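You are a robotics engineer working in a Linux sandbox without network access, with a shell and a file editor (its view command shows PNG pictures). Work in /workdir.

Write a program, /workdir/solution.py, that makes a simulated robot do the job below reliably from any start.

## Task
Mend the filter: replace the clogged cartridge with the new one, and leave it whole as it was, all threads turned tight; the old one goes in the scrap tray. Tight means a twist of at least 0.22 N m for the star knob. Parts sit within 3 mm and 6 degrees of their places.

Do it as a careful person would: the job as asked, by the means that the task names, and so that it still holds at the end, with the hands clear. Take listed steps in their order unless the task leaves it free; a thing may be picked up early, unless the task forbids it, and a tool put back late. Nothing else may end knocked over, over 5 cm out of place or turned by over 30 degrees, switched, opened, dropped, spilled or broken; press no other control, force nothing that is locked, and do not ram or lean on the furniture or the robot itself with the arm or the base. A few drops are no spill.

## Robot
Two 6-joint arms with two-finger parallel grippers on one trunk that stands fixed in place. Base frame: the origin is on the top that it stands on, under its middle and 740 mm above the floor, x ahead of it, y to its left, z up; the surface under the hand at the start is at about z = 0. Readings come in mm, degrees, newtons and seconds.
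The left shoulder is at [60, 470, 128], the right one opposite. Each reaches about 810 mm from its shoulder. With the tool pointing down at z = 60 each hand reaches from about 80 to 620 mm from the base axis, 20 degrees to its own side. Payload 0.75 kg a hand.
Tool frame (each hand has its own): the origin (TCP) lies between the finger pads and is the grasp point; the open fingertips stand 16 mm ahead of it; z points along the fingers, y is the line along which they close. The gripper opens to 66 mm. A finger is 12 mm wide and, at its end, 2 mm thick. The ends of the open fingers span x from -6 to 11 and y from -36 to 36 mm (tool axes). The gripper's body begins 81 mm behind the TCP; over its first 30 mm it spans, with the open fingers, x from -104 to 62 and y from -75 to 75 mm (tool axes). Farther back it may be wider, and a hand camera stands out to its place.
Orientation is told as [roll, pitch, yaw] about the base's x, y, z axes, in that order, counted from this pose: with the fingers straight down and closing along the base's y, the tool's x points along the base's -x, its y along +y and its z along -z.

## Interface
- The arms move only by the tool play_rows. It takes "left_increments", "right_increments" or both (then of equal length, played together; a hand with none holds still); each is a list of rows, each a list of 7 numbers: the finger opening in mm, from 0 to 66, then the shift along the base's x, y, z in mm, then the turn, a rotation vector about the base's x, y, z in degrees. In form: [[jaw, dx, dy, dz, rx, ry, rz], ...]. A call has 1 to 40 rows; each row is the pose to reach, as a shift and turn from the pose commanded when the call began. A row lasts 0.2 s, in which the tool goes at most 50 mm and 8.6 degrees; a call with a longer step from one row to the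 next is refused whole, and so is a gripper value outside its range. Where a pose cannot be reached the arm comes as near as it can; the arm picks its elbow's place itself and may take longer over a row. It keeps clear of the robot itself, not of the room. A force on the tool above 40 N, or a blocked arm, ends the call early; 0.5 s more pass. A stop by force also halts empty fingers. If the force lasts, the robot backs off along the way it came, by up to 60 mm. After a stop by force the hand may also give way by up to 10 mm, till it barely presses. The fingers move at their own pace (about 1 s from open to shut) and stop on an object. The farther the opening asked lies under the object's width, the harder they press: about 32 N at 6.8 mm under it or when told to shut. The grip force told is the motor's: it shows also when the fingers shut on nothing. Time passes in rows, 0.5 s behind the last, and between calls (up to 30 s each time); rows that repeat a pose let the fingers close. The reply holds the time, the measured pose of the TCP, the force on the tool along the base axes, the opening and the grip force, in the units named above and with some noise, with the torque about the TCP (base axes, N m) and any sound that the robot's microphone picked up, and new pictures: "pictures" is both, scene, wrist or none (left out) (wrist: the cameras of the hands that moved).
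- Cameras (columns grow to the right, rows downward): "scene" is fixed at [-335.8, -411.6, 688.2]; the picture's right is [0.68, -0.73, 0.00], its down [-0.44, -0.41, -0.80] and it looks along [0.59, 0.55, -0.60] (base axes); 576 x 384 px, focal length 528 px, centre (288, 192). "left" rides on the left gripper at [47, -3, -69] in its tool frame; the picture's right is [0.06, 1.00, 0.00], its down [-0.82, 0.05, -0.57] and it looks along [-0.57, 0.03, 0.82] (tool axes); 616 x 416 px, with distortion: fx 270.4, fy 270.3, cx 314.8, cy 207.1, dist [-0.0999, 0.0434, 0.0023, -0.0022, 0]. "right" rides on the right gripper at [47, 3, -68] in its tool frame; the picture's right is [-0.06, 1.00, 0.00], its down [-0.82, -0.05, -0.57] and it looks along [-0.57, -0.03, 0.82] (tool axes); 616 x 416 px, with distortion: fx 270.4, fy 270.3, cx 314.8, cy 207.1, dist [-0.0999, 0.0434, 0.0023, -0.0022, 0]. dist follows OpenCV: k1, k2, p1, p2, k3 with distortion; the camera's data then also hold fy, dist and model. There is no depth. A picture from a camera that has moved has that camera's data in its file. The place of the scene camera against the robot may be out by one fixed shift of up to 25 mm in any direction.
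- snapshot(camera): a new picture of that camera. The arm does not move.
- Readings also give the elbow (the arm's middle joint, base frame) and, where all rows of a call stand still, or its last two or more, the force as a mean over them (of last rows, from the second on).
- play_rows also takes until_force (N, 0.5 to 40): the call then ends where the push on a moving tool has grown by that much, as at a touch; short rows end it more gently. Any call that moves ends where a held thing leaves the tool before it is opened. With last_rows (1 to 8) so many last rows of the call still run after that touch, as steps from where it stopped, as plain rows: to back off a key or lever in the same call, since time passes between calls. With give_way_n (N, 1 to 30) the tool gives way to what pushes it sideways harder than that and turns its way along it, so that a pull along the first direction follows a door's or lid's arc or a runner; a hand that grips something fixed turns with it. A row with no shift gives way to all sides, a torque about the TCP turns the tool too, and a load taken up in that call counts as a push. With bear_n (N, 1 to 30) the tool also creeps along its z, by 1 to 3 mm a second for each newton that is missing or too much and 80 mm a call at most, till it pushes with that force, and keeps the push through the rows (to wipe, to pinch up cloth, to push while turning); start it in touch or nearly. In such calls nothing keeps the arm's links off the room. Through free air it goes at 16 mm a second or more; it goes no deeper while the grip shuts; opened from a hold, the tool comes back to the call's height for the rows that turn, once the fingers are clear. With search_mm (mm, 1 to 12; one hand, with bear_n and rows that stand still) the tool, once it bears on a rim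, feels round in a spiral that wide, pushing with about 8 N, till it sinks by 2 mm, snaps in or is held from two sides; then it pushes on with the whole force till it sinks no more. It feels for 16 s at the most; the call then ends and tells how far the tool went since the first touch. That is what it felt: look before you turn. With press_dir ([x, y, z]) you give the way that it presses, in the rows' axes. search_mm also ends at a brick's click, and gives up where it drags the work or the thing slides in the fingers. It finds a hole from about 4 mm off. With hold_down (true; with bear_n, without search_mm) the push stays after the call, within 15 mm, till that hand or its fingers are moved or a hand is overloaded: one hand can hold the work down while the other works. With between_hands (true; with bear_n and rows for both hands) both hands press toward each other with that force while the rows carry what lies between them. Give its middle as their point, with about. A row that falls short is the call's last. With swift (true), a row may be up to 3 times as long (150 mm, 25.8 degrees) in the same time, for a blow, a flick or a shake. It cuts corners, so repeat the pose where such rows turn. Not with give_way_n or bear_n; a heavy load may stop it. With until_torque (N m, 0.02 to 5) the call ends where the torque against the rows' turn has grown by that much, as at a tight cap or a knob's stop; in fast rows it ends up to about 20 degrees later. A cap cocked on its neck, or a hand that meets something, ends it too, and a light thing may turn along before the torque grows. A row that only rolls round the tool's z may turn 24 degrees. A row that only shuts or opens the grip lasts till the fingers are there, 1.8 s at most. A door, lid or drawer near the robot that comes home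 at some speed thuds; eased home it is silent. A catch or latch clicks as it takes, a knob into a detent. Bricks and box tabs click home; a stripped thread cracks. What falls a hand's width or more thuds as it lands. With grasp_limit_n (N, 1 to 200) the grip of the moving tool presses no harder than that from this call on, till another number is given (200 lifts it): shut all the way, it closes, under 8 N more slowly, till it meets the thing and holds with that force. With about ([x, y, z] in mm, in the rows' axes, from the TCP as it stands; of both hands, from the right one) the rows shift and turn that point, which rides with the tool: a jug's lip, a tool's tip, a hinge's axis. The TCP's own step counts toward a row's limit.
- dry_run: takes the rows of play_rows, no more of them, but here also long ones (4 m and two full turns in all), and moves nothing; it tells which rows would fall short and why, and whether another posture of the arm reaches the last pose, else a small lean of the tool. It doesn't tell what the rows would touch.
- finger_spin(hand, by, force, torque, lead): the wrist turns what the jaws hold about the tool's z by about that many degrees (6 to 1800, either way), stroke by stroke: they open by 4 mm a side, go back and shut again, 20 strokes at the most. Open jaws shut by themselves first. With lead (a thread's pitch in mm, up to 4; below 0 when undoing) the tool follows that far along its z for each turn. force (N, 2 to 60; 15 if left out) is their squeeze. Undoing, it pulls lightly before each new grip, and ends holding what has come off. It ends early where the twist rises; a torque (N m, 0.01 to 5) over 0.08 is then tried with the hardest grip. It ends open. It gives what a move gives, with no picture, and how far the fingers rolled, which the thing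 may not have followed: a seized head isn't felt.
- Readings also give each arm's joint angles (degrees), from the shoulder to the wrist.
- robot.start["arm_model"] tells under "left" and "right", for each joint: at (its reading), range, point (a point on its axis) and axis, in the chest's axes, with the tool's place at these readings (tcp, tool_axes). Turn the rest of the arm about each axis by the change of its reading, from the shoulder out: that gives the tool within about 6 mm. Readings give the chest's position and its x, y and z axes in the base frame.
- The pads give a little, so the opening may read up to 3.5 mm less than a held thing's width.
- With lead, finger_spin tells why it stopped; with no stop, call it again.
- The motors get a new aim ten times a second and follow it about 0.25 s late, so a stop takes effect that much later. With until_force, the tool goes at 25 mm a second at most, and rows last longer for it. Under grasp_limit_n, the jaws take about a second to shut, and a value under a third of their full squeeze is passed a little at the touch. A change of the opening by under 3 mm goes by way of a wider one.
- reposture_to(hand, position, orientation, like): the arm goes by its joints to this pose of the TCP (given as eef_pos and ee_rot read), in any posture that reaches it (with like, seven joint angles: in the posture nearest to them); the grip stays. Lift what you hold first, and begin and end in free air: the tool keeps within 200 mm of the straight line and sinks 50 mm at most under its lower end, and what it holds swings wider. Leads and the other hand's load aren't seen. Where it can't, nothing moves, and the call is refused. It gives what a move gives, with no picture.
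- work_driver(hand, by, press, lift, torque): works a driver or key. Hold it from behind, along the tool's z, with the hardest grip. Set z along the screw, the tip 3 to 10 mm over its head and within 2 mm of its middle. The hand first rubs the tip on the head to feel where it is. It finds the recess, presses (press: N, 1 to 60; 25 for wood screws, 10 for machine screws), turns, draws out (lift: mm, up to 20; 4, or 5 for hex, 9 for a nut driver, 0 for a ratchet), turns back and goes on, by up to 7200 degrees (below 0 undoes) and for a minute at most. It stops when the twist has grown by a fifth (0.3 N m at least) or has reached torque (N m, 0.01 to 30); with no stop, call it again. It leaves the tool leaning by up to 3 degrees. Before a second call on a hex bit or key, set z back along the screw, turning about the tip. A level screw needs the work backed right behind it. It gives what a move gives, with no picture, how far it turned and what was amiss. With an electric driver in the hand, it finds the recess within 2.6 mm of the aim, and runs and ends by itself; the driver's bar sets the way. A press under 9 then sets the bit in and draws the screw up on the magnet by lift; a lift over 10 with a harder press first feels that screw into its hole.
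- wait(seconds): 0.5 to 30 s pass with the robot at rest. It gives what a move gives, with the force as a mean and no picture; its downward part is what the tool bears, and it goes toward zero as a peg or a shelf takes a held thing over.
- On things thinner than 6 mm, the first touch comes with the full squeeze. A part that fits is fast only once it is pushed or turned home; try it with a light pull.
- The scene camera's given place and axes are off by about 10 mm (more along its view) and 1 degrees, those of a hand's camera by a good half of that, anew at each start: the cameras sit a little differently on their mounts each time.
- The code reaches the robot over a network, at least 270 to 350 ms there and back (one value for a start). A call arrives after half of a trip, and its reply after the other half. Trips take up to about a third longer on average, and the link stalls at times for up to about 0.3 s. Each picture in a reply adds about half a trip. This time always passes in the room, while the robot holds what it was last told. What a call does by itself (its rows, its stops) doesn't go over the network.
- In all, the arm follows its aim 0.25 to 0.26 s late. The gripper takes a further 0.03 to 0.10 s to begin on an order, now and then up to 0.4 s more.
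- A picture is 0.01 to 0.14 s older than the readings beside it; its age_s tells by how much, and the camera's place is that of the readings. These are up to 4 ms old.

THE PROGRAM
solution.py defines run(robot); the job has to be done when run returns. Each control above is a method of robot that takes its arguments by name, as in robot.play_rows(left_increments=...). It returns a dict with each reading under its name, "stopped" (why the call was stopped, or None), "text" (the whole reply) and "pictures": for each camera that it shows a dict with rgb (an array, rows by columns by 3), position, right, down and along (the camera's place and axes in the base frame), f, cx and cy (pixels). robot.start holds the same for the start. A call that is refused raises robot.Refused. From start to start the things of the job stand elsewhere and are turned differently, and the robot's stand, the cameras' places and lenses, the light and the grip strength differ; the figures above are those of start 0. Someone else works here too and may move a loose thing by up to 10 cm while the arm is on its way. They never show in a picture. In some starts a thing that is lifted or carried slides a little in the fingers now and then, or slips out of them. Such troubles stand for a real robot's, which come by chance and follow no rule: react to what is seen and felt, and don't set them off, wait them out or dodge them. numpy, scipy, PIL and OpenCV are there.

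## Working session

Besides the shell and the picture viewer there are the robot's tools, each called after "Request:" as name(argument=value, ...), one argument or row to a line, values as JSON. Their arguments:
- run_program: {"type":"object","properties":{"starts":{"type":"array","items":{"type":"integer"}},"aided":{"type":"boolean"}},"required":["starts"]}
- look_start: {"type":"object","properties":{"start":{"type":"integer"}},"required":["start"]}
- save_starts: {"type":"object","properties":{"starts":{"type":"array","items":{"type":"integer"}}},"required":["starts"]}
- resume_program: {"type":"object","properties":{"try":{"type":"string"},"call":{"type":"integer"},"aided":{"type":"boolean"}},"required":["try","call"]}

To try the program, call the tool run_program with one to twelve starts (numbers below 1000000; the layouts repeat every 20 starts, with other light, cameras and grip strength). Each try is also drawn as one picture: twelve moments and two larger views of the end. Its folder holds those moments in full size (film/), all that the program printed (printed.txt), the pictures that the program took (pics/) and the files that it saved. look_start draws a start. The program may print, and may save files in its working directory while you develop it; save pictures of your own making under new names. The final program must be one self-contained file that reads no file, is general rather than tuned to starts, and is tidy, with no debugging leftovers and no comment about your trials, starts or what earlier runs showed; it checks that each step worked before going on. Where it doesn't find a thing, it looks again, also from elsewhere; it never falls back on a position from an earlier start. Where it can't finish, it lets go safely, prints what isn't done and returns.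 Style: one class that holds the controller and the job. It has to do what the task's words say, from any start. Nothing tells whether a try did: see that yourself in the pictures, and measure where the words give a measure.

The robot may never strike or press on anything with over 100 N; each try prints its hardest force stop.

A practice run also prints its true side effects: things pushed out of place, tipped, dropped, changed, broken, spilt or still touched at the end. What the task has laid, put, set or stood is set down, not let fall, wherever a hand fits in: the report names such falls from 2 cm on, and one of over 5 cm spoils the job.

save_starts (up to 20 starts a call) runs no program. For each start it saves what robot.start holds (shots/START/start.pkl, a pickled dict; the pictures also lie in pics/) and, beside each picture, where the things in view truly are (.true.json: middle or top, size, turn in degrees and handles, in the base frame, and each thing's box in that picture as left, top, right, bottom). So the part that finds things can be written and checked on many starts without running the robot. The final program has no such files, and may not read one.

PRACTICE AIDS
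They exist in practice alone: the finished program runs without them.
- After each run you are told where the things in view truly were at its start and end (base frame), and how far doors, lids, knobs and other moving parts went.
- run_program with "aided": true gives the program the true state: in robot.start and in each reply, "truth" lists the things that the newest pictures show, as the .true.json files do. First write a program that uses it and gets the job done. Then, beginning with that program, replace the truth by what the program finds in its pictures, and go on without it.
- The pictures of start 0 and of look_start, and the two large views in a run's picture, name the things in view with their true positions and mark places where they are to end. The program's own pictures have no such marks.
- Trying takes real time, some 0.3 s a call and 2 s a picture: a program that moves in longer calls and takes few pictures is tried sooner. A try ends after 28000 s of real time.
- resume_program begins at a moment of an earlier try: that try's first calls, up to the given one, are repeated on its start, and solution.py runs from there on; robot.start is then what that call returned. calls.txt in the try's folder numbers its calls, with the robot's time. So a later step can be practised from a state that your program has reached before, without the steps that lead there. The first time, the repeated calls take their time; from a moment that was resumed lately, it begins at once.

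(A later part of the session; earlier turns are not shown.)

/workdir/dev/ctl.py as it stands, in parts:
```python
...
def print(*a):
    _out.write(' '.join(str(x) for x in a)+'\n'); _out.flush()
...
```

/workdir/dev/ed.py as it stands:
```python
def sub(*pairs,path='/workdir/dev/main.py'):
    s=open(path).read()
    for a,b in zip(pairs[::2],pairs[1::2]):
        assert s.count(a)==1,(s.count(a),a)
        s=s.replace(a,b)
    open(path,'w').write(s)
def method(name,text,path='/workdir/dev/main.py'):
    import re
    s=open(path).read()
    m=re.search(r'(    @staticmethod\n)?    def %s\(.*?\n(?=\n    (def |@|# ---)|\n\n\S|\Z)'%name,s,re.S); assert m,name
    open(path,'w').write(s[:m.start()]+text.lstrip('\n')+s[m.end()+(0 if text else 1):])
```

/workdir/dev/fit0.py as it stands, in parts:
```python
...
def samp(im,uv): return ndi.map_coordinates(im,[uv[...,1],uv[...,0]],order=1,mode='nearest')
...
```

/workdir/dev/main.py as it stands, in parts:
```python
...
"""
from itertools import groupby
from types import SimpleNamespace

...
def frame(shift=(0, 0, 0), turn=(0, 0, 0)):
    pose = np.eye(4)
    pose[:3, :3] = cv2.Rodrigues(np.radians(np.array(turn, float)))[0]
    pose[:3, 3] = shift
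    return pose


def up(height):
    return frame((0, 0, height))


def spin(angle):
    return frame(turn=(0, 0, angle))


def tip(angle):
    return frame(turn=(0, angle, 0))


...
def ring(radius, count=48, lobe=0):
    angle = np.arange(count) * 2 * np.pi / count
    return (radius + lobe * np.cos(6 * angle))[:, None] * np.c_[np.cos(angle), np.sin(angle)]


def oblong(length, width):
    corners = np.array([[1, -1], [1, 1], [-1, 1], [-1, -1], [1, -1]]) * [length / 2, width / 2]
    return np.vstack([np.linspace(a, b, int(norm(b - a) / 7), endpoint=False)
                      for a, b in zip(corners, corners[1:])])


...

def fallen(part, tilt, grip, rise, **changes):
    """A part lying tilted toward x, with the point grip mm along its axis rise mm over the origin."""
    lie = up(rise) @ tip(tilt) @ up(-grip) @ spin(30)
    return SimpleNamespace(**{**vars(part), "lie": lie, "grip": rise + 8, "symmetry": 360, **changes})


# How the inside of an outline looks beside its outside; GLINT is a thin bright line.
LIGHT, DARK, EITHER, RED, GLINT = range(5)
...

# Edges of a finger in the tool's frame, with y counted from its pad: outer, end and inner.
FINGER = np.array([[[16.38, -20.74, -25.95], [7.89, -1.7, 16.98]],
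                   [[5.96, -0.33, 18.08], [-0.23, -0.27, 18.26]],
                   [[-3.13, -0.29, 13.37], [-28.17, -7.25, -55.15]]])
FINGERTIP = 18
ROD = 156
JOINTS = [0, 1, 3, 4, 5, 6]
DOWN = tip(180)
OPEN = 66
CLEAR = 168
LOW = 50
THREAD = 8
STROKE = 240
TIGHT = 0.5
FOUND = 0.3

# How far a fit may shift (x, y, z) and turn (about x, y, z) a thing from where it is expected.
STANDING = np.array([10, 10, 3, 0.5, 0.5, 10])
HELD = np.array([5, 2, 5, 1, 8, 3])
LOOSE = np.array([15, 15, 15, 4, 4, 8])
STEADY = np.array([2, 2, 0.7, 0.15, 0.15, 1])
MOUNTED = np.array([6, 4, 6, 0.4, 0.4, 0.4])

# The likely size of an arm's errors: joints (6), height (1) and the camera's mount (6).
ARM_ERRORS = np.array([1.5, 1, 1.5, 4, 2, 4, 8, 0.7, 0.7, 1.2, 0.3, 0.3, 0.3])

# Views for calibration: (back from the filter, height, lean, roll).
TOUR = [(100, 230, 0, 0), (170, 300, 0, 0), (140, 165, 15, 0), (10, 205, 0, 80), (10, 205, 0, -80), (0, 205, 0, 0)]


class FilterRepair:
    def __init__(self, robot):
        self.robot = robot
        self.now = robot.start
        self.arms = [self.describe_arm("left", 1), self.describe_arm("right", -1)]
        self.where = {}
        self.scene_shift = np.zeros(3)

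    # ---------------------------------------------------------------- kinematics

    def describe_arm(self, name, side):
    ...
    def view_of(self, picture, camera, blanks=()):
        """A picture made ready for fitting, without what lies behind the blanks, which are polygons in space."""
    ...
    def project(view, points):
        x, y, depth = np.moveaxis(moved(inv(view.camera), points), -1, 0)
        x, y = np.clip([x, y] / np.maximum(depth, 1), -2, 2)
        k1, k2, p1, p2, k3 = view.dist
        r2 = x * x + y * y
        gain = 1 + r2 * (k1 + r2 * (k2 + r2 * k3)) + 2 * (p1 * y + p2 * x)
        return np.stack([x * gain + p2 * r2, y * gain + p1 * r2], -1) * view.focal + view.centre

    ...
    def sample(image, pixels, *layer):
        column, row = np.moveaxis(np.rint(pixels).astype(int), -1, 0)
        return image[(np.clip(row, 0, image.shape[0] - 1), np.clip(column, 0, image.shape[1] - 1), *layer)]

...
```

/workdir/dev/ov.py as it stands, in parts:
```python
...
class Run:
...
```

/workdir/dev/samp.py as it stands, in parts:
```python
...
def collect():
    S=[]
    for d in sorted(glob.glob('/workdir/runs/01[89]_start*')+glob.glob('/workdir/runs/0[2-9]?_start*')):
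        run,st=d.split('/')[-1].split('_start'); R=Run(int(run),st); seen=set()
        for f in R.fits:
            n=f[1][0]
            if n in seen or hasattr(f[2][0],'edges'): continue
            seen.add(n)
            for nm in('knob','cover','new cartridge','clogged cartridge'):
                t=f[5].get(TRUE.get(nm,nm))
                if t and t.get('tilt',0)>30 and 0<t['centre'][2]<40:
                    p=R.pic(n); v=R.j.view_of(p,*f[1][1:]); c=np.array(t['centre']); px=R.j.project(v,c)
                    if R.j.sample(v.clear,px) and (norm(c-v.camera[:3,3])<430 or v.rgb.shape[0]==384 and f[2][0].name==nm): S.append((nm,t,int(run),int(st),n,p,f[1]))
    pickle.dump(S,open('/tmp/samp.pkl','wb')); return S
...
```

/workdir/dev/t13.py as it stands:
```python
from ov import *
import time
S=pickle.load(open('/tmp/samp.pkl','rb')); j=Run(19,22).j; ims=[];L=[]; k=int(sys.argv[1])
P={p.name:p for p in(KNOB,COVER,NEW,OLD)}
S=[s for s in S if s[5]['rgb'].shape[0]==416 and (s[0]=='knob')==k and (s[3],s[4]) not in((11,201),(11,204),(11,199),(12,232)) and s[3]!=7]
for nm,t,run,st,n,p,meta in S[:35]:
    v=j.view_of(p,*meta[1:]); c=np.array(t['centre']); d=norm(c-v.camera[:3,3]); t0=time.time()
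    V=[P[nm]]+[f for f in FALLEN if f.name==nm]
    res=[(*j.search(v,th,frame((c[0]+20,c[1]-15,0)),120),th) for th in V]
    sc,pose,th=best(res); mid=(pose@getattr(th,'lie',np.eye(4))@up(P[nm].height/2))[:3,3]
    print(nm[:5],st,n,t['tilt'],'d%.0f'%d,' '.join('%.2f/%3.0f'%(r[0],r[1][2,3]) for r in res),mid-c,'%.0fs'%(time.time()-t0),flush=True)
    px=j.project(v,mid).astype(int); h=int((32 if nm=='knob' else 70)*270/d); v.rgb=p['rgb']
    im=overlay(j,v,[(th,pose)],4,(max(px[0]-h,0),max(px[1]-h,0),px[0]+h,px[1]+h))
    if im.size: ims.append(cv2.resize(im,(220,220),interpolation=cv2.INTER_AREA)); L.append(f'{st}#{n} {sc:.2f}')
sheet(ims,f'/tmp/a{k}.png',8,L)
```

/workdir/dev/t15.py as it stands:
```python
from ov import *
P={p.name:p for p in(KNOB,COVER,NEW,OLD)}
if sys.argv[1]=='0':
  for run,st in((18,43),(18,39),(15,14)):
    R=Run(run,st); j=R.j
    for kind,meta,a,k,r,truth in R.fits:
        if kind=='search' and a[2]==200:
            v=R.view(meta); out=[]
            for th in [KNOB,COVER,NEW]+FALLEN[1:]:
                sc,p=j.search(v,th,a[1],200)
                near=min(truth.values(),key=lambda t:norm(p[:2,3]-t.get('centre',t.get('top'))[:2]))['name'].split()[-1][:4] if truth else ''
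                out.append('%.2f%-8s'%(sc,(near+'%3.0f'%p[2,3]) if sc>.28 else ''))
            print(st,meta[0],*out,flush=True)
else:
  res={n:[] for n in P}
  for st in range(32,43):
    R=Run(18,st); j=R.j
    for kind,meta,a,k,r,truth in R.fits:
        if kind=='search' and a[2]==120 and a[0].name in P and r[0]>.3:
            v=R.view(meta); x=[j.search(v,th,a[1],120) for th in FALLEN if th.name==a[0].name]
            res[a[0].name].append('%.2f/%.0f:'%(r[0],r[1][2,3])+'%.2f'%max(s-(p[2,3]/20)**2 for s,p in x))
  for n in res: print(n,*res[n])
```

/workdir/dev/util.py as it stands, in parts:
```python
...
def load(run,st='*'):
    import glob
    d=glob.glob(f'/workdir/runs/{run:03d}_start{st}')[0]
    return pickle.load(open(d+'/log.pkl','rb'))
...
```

View /tmp/a.png

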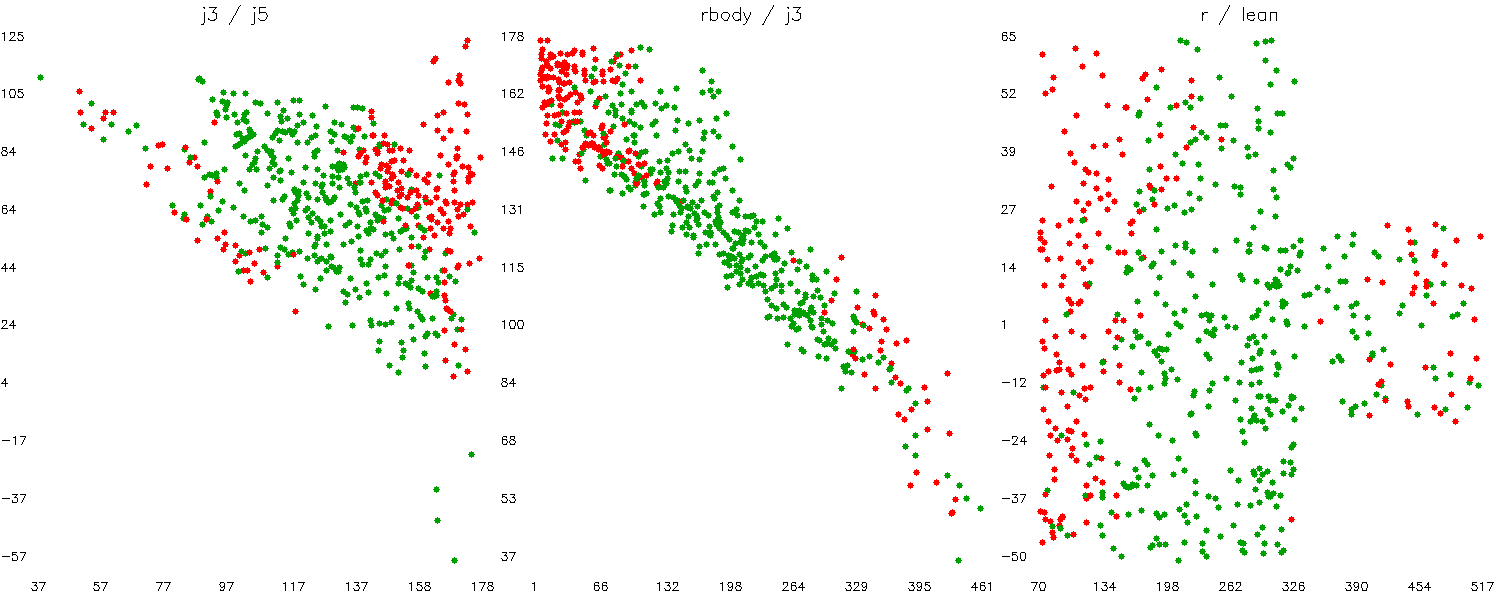

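```bash
cd /workdir/dev; cat > e30.py <<'E'
from ed import *
sub('''from itertools import groupby
''','''from contextlib import suppress
from itertools import groupby, product
''',
'''    """A part lying tilted toward x, with the point grip mm along its axis rise mm over the origin."""
    lie = up(rise) @ tip(tilt) @ up(-grip) @ spin(30)
    return SimpleNamespace(**{**vars(part), "lie": lie, "grip": rise + 8, "symmetry": 360, **changes})
''','''    """A part tilted away from x, with the point grip mm along its axis rise mm over the origin."""
    lie = up(rise) @ tip(-tilt) @ up(-grip) @ spin(30)
    return like(part, **{"lie": lie, "grip": rise + PAD, "symmetry": 360, **changes})


def leaning(part, lean, sideways=0):
    """The tool's pose on a part, with the hand leaning away from x."""
    return up(part.grip - PAD) @ frame(turn=(sideways, 0, 0)) @ tip(-lean) @ up(PAD) @ DOWN
''',
'''def fallen(''','''def like(thing, **changes):
    return SimpleNamespace(**{**vars(thing), **changes})


def fallen(''')
s=open('main.py').read()
a=s.index('# How the inside of an outline'); b=s.index('# How far a fit may shift')
s=s[:a]+'''# Edges of a finger in the tool's frame, with y counted from its pad: outer, end and inner.
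FINGER = np.array([[[16.38, -20.74, -25.95], [7.89, -1.7, 16.98]],
                   [[5.96, -0.33, 18.08], [-0.23, -0.27, 18.26]],
                   [[-3.13, -0.29, 13.37], [-28.17, -7.25, -55.15]]])
BODY = np.insert(oblong(166, 150) - [21, 0], 2, -95, axis=1)
JOINTS = [0, 1, 3, 4, 5, 6]
DOWN = tip(180)

FINGERTIP = 18  # ahead of the TCP
PAD = 8         # the point of contact, ahead of the TCP
OPEN = 66
CLEAR = 168     # a foot at this height passes over the rod
LOW = 50        # and at this height over the tray and the knob
ROD = 156       # the height of the filter's rod
THREAD = 8      # the length of the knob's thread
STROKE = 240    # the turn of the knob between two grips
TIGHT = 0.5     # N m, which leaves a margin for the joints' friction
SLANT = 42      # the most that the hand can lean close above the table
FOUND = 0.3     # the least agreement of an outline with a picture

# How the inside of an outline looks beside its outside; GLINT is a thin bright line.
LIGHT, DARK, EITHER, RED, GLINT = range(5)

# Things have their origin in the middle of their foot.
#   walls: (section, bottom, top, looks), the upright walls and flat rings that show as outlines;
#       the last of the looks is that of the top edge
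#   solids: (radius, bottom, top), the cylinders that hide what is behind them
#   symmetry: the turn after which it looks the same; radius: how far it spreads on the table
#   width, grip: the width between the fingers and the height of the TCP in a grasp
#   seat, over: the foot's height in the filter, and the part that lies under it there
#   catch, play: the foot's height when the part misses the rod, and by how much it may miss it
THING = SimpleNamespace(lie=np.eye(4), symmetry=0, solids=[], seat=0, over=[], leans=(0, 20, -20), turn=0)
BOWL = like(
    THING, name="filter", height=ROD, radius=75, symmetry=180, solids=[(41, 13, 60), (37, 60, 80)],
    walls=[(oblong(130, 220), 5, 12.4, [DARK]), (ring(42.6), 84.4, 84.4, [LIGHT]), (ring(39.4), 84.4, 84.4, [DARK])])
NEW = like(
    THING, name="new cartridge", height=90, radius=27, width=54, grip=81, seat=22, catch=156, play=2.5,
    solids=[(25, 1, 85), (26.8, 85.2, 86.8)],
    walls=[(ring(27, 64), 85, 90, [LIGHT, EITHER]), (ring(8, 16), 90, 90, [EITHER]),
           (ring(5.2, 12), 86.9, 86.9, [DARK]), (ring(26.6, 32), 0, 85, [EITHER])])
OLD = like(NEW, name="clogged cartridge", grip=84)
COVER = like(
    THING, name="cover", height=65, radius=44, width=40, grip=64, seat=77, over=[NEW], catch=113.5, play=1.2,
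    solids=[(43.3, 8, 11), (36, 0, 35), (31, 35, 41), (18, 41, 63)],
    walls=[(ring(4.9, 16), 65, 65, [DARK]), (ring(19), 64.7, 64.7, [EITHER]), (ring(32), 42, 42, [EITHER]),
           (ring(36.9), 36, 36, [EITHER]), (ring(44), 12, 12, [LIGHT])])
KNOB = like(
    THING, name="knob", height=30, radius=22, width=38, grip=27, seat=142, over=[COVER], catch=156, play=1.2,
    symmetry=60, solids=[(11, 0, 17), (17, 17, 29)], walls=[(ring(19.7, 72, lobe=1.9), 17.7, 28.6, [RED])])
TRAY = like(THING, name="tray", radius=110, floor=4, symmetry=180, walls=[(oblong(170, 140), 35, 35, [GLINT])])
THINGS = [BOWL, NEW, OLD, COVER, KNOB, TRAY]

# Other looks of the things: the tray from close above, and the parts after a fall.
#   leans: how the hand may lean toward the part's top to take it, the best first
#   turn, stand: how far a hand at full slant can tip it, and the height of the point held after that
ROLLED = dict(height=54, leans=(SLANT, 0, 20, -20), turn=90, stand=70, solids=[(26, 0.5, 89.5)],
              walls=[(ring(27), 0, 90, [EITHER]), (ring(27), 5, 5, [EITHER]), (ring(27), 85, 85, [EITHER])])
TOPPLED = dict(height=40, leans=(SLANT, 0, 20, -20), stand=23, width=42,
               walls=KNOB.walls + [(ring(11.7, 32), 0, 17.7, [RED])])
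VARIANTS = [
    like(TRAY, walls=[(oblong(166, 136), 0, 35, [DARK]), (oblong(160, 130)[::-1], 4, 33, [LIGHT])]),
    fallen(NEW, 90, 70, 27, **ROLLED),
    fallen(OLD, 90, 70, 27, **ROLLED),
    fallen(COVER, 14, 56, 63, height=77, leans=(14, 0, -15)),
    fallen(COVER, 121, 57, 21.5, height=85, leans=(SLANT,), turn=100, stand=66,
           walls=[(ring(radius), bottom, top, [EITHER])
                  for radius, bottom, top in ((37, 0, 0), (44, 7, 12), (36.9, 12, 36), (32, 42, 42), (20, 42, 64.5))]),
    fallen(KNOB, 180, 5, 25, leans=(SLANT, 0, 20, -20), turn=84, stand=20, width=23, symmetry=60,
           walls=KNOB.walls + [(ring(4.6, 24), 0, 0, [DARK])]),
    fallen(KNOB, 65, 23, 20, turn=65, **TOPPLED),
    fallen(KNOB, 90, 23, 19, turn=80, **TOPPLED)]

'''+s[b:]
open('main.py','w').write(s)
E
python e30.py; sed -i 's/FALLEN/VARIANTS/g' t13.py t15.py; sed -i "s/t.get('tilt',0)>30 and 0<t\['centre'\]\[2\]<40/(t.get('tilt',0)>30 and 0<t['centre'][2]<40 or nm=='cover' and t.get('tilt',0)>9 and t['centre'][2]<44)/" samp.py; python samp.py
cat > t18.py <<'E'
from ov import *
S=pickle.load(open('/tmp/samp.pkl','rb')); j=Run(19,22).j
for nm,t,run,st,n,p,meta in S:
    if 'cart' in nm:
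        v=j.view_of(p,*meta[1:]); c=np.array(t['centre'])
        r,g,b=np.median(j.sample(v.rgb,j.project(v,c+np.insert(ring(14,16),2,0,axis=1))),axis=0)
        print(nm[:4],run,st,n,r.round(),g.round(),b.round(),round(r/b/v.red_cast,2),round(r/g,2))
E
python t18.py
```

```text
92 36
clog 18 39 185 54.0 33.0 16.0 2.95 1.62
clog 18 39 187 45.0 27.0 13.0 2.98 1.65
clog 18 39 188 54.0 36.0 19.0 2.76 1.53
clog 18 39 191 52.0 33.0 17.0 2.76 1.6
clog 18 39 195 63.0 40.0 22.0 2.51 1.56
clog 18 39 201 69.0 45.0 25.0 2.44 1.55
clog 19 12 194 66.0 42.0 27.0 2.31 1.56
clog 19 12 196 66.0 44.0 25.0 2.47 1.48
clog 19 12 198 66.0 42.0 25.0 2.53 1.57
clog 19 12 200 58.0 37.0 24.0 2.34 1.56
clog 19 12 203 60.0 38.0 24.0 2.43 1.58
clog 19 12 206 49.0 31.0 16.0 2.91 1.59
new  19 12 223 172.0 158.0 138.0 1.13 1.08
new  19 12 225 163.0 150.0 132.0 1.08 1.09
new  19 12 227 171.0 158.0 137.0 1.12 1.08
new  19 12 229 155.0 143.0 125.0 1.1 1.08
new  19 12 232 149.0 136.0 119.0 1.09 1.1
new  19 12 235 122.0 117.0 104.0 1.11 1.04
```

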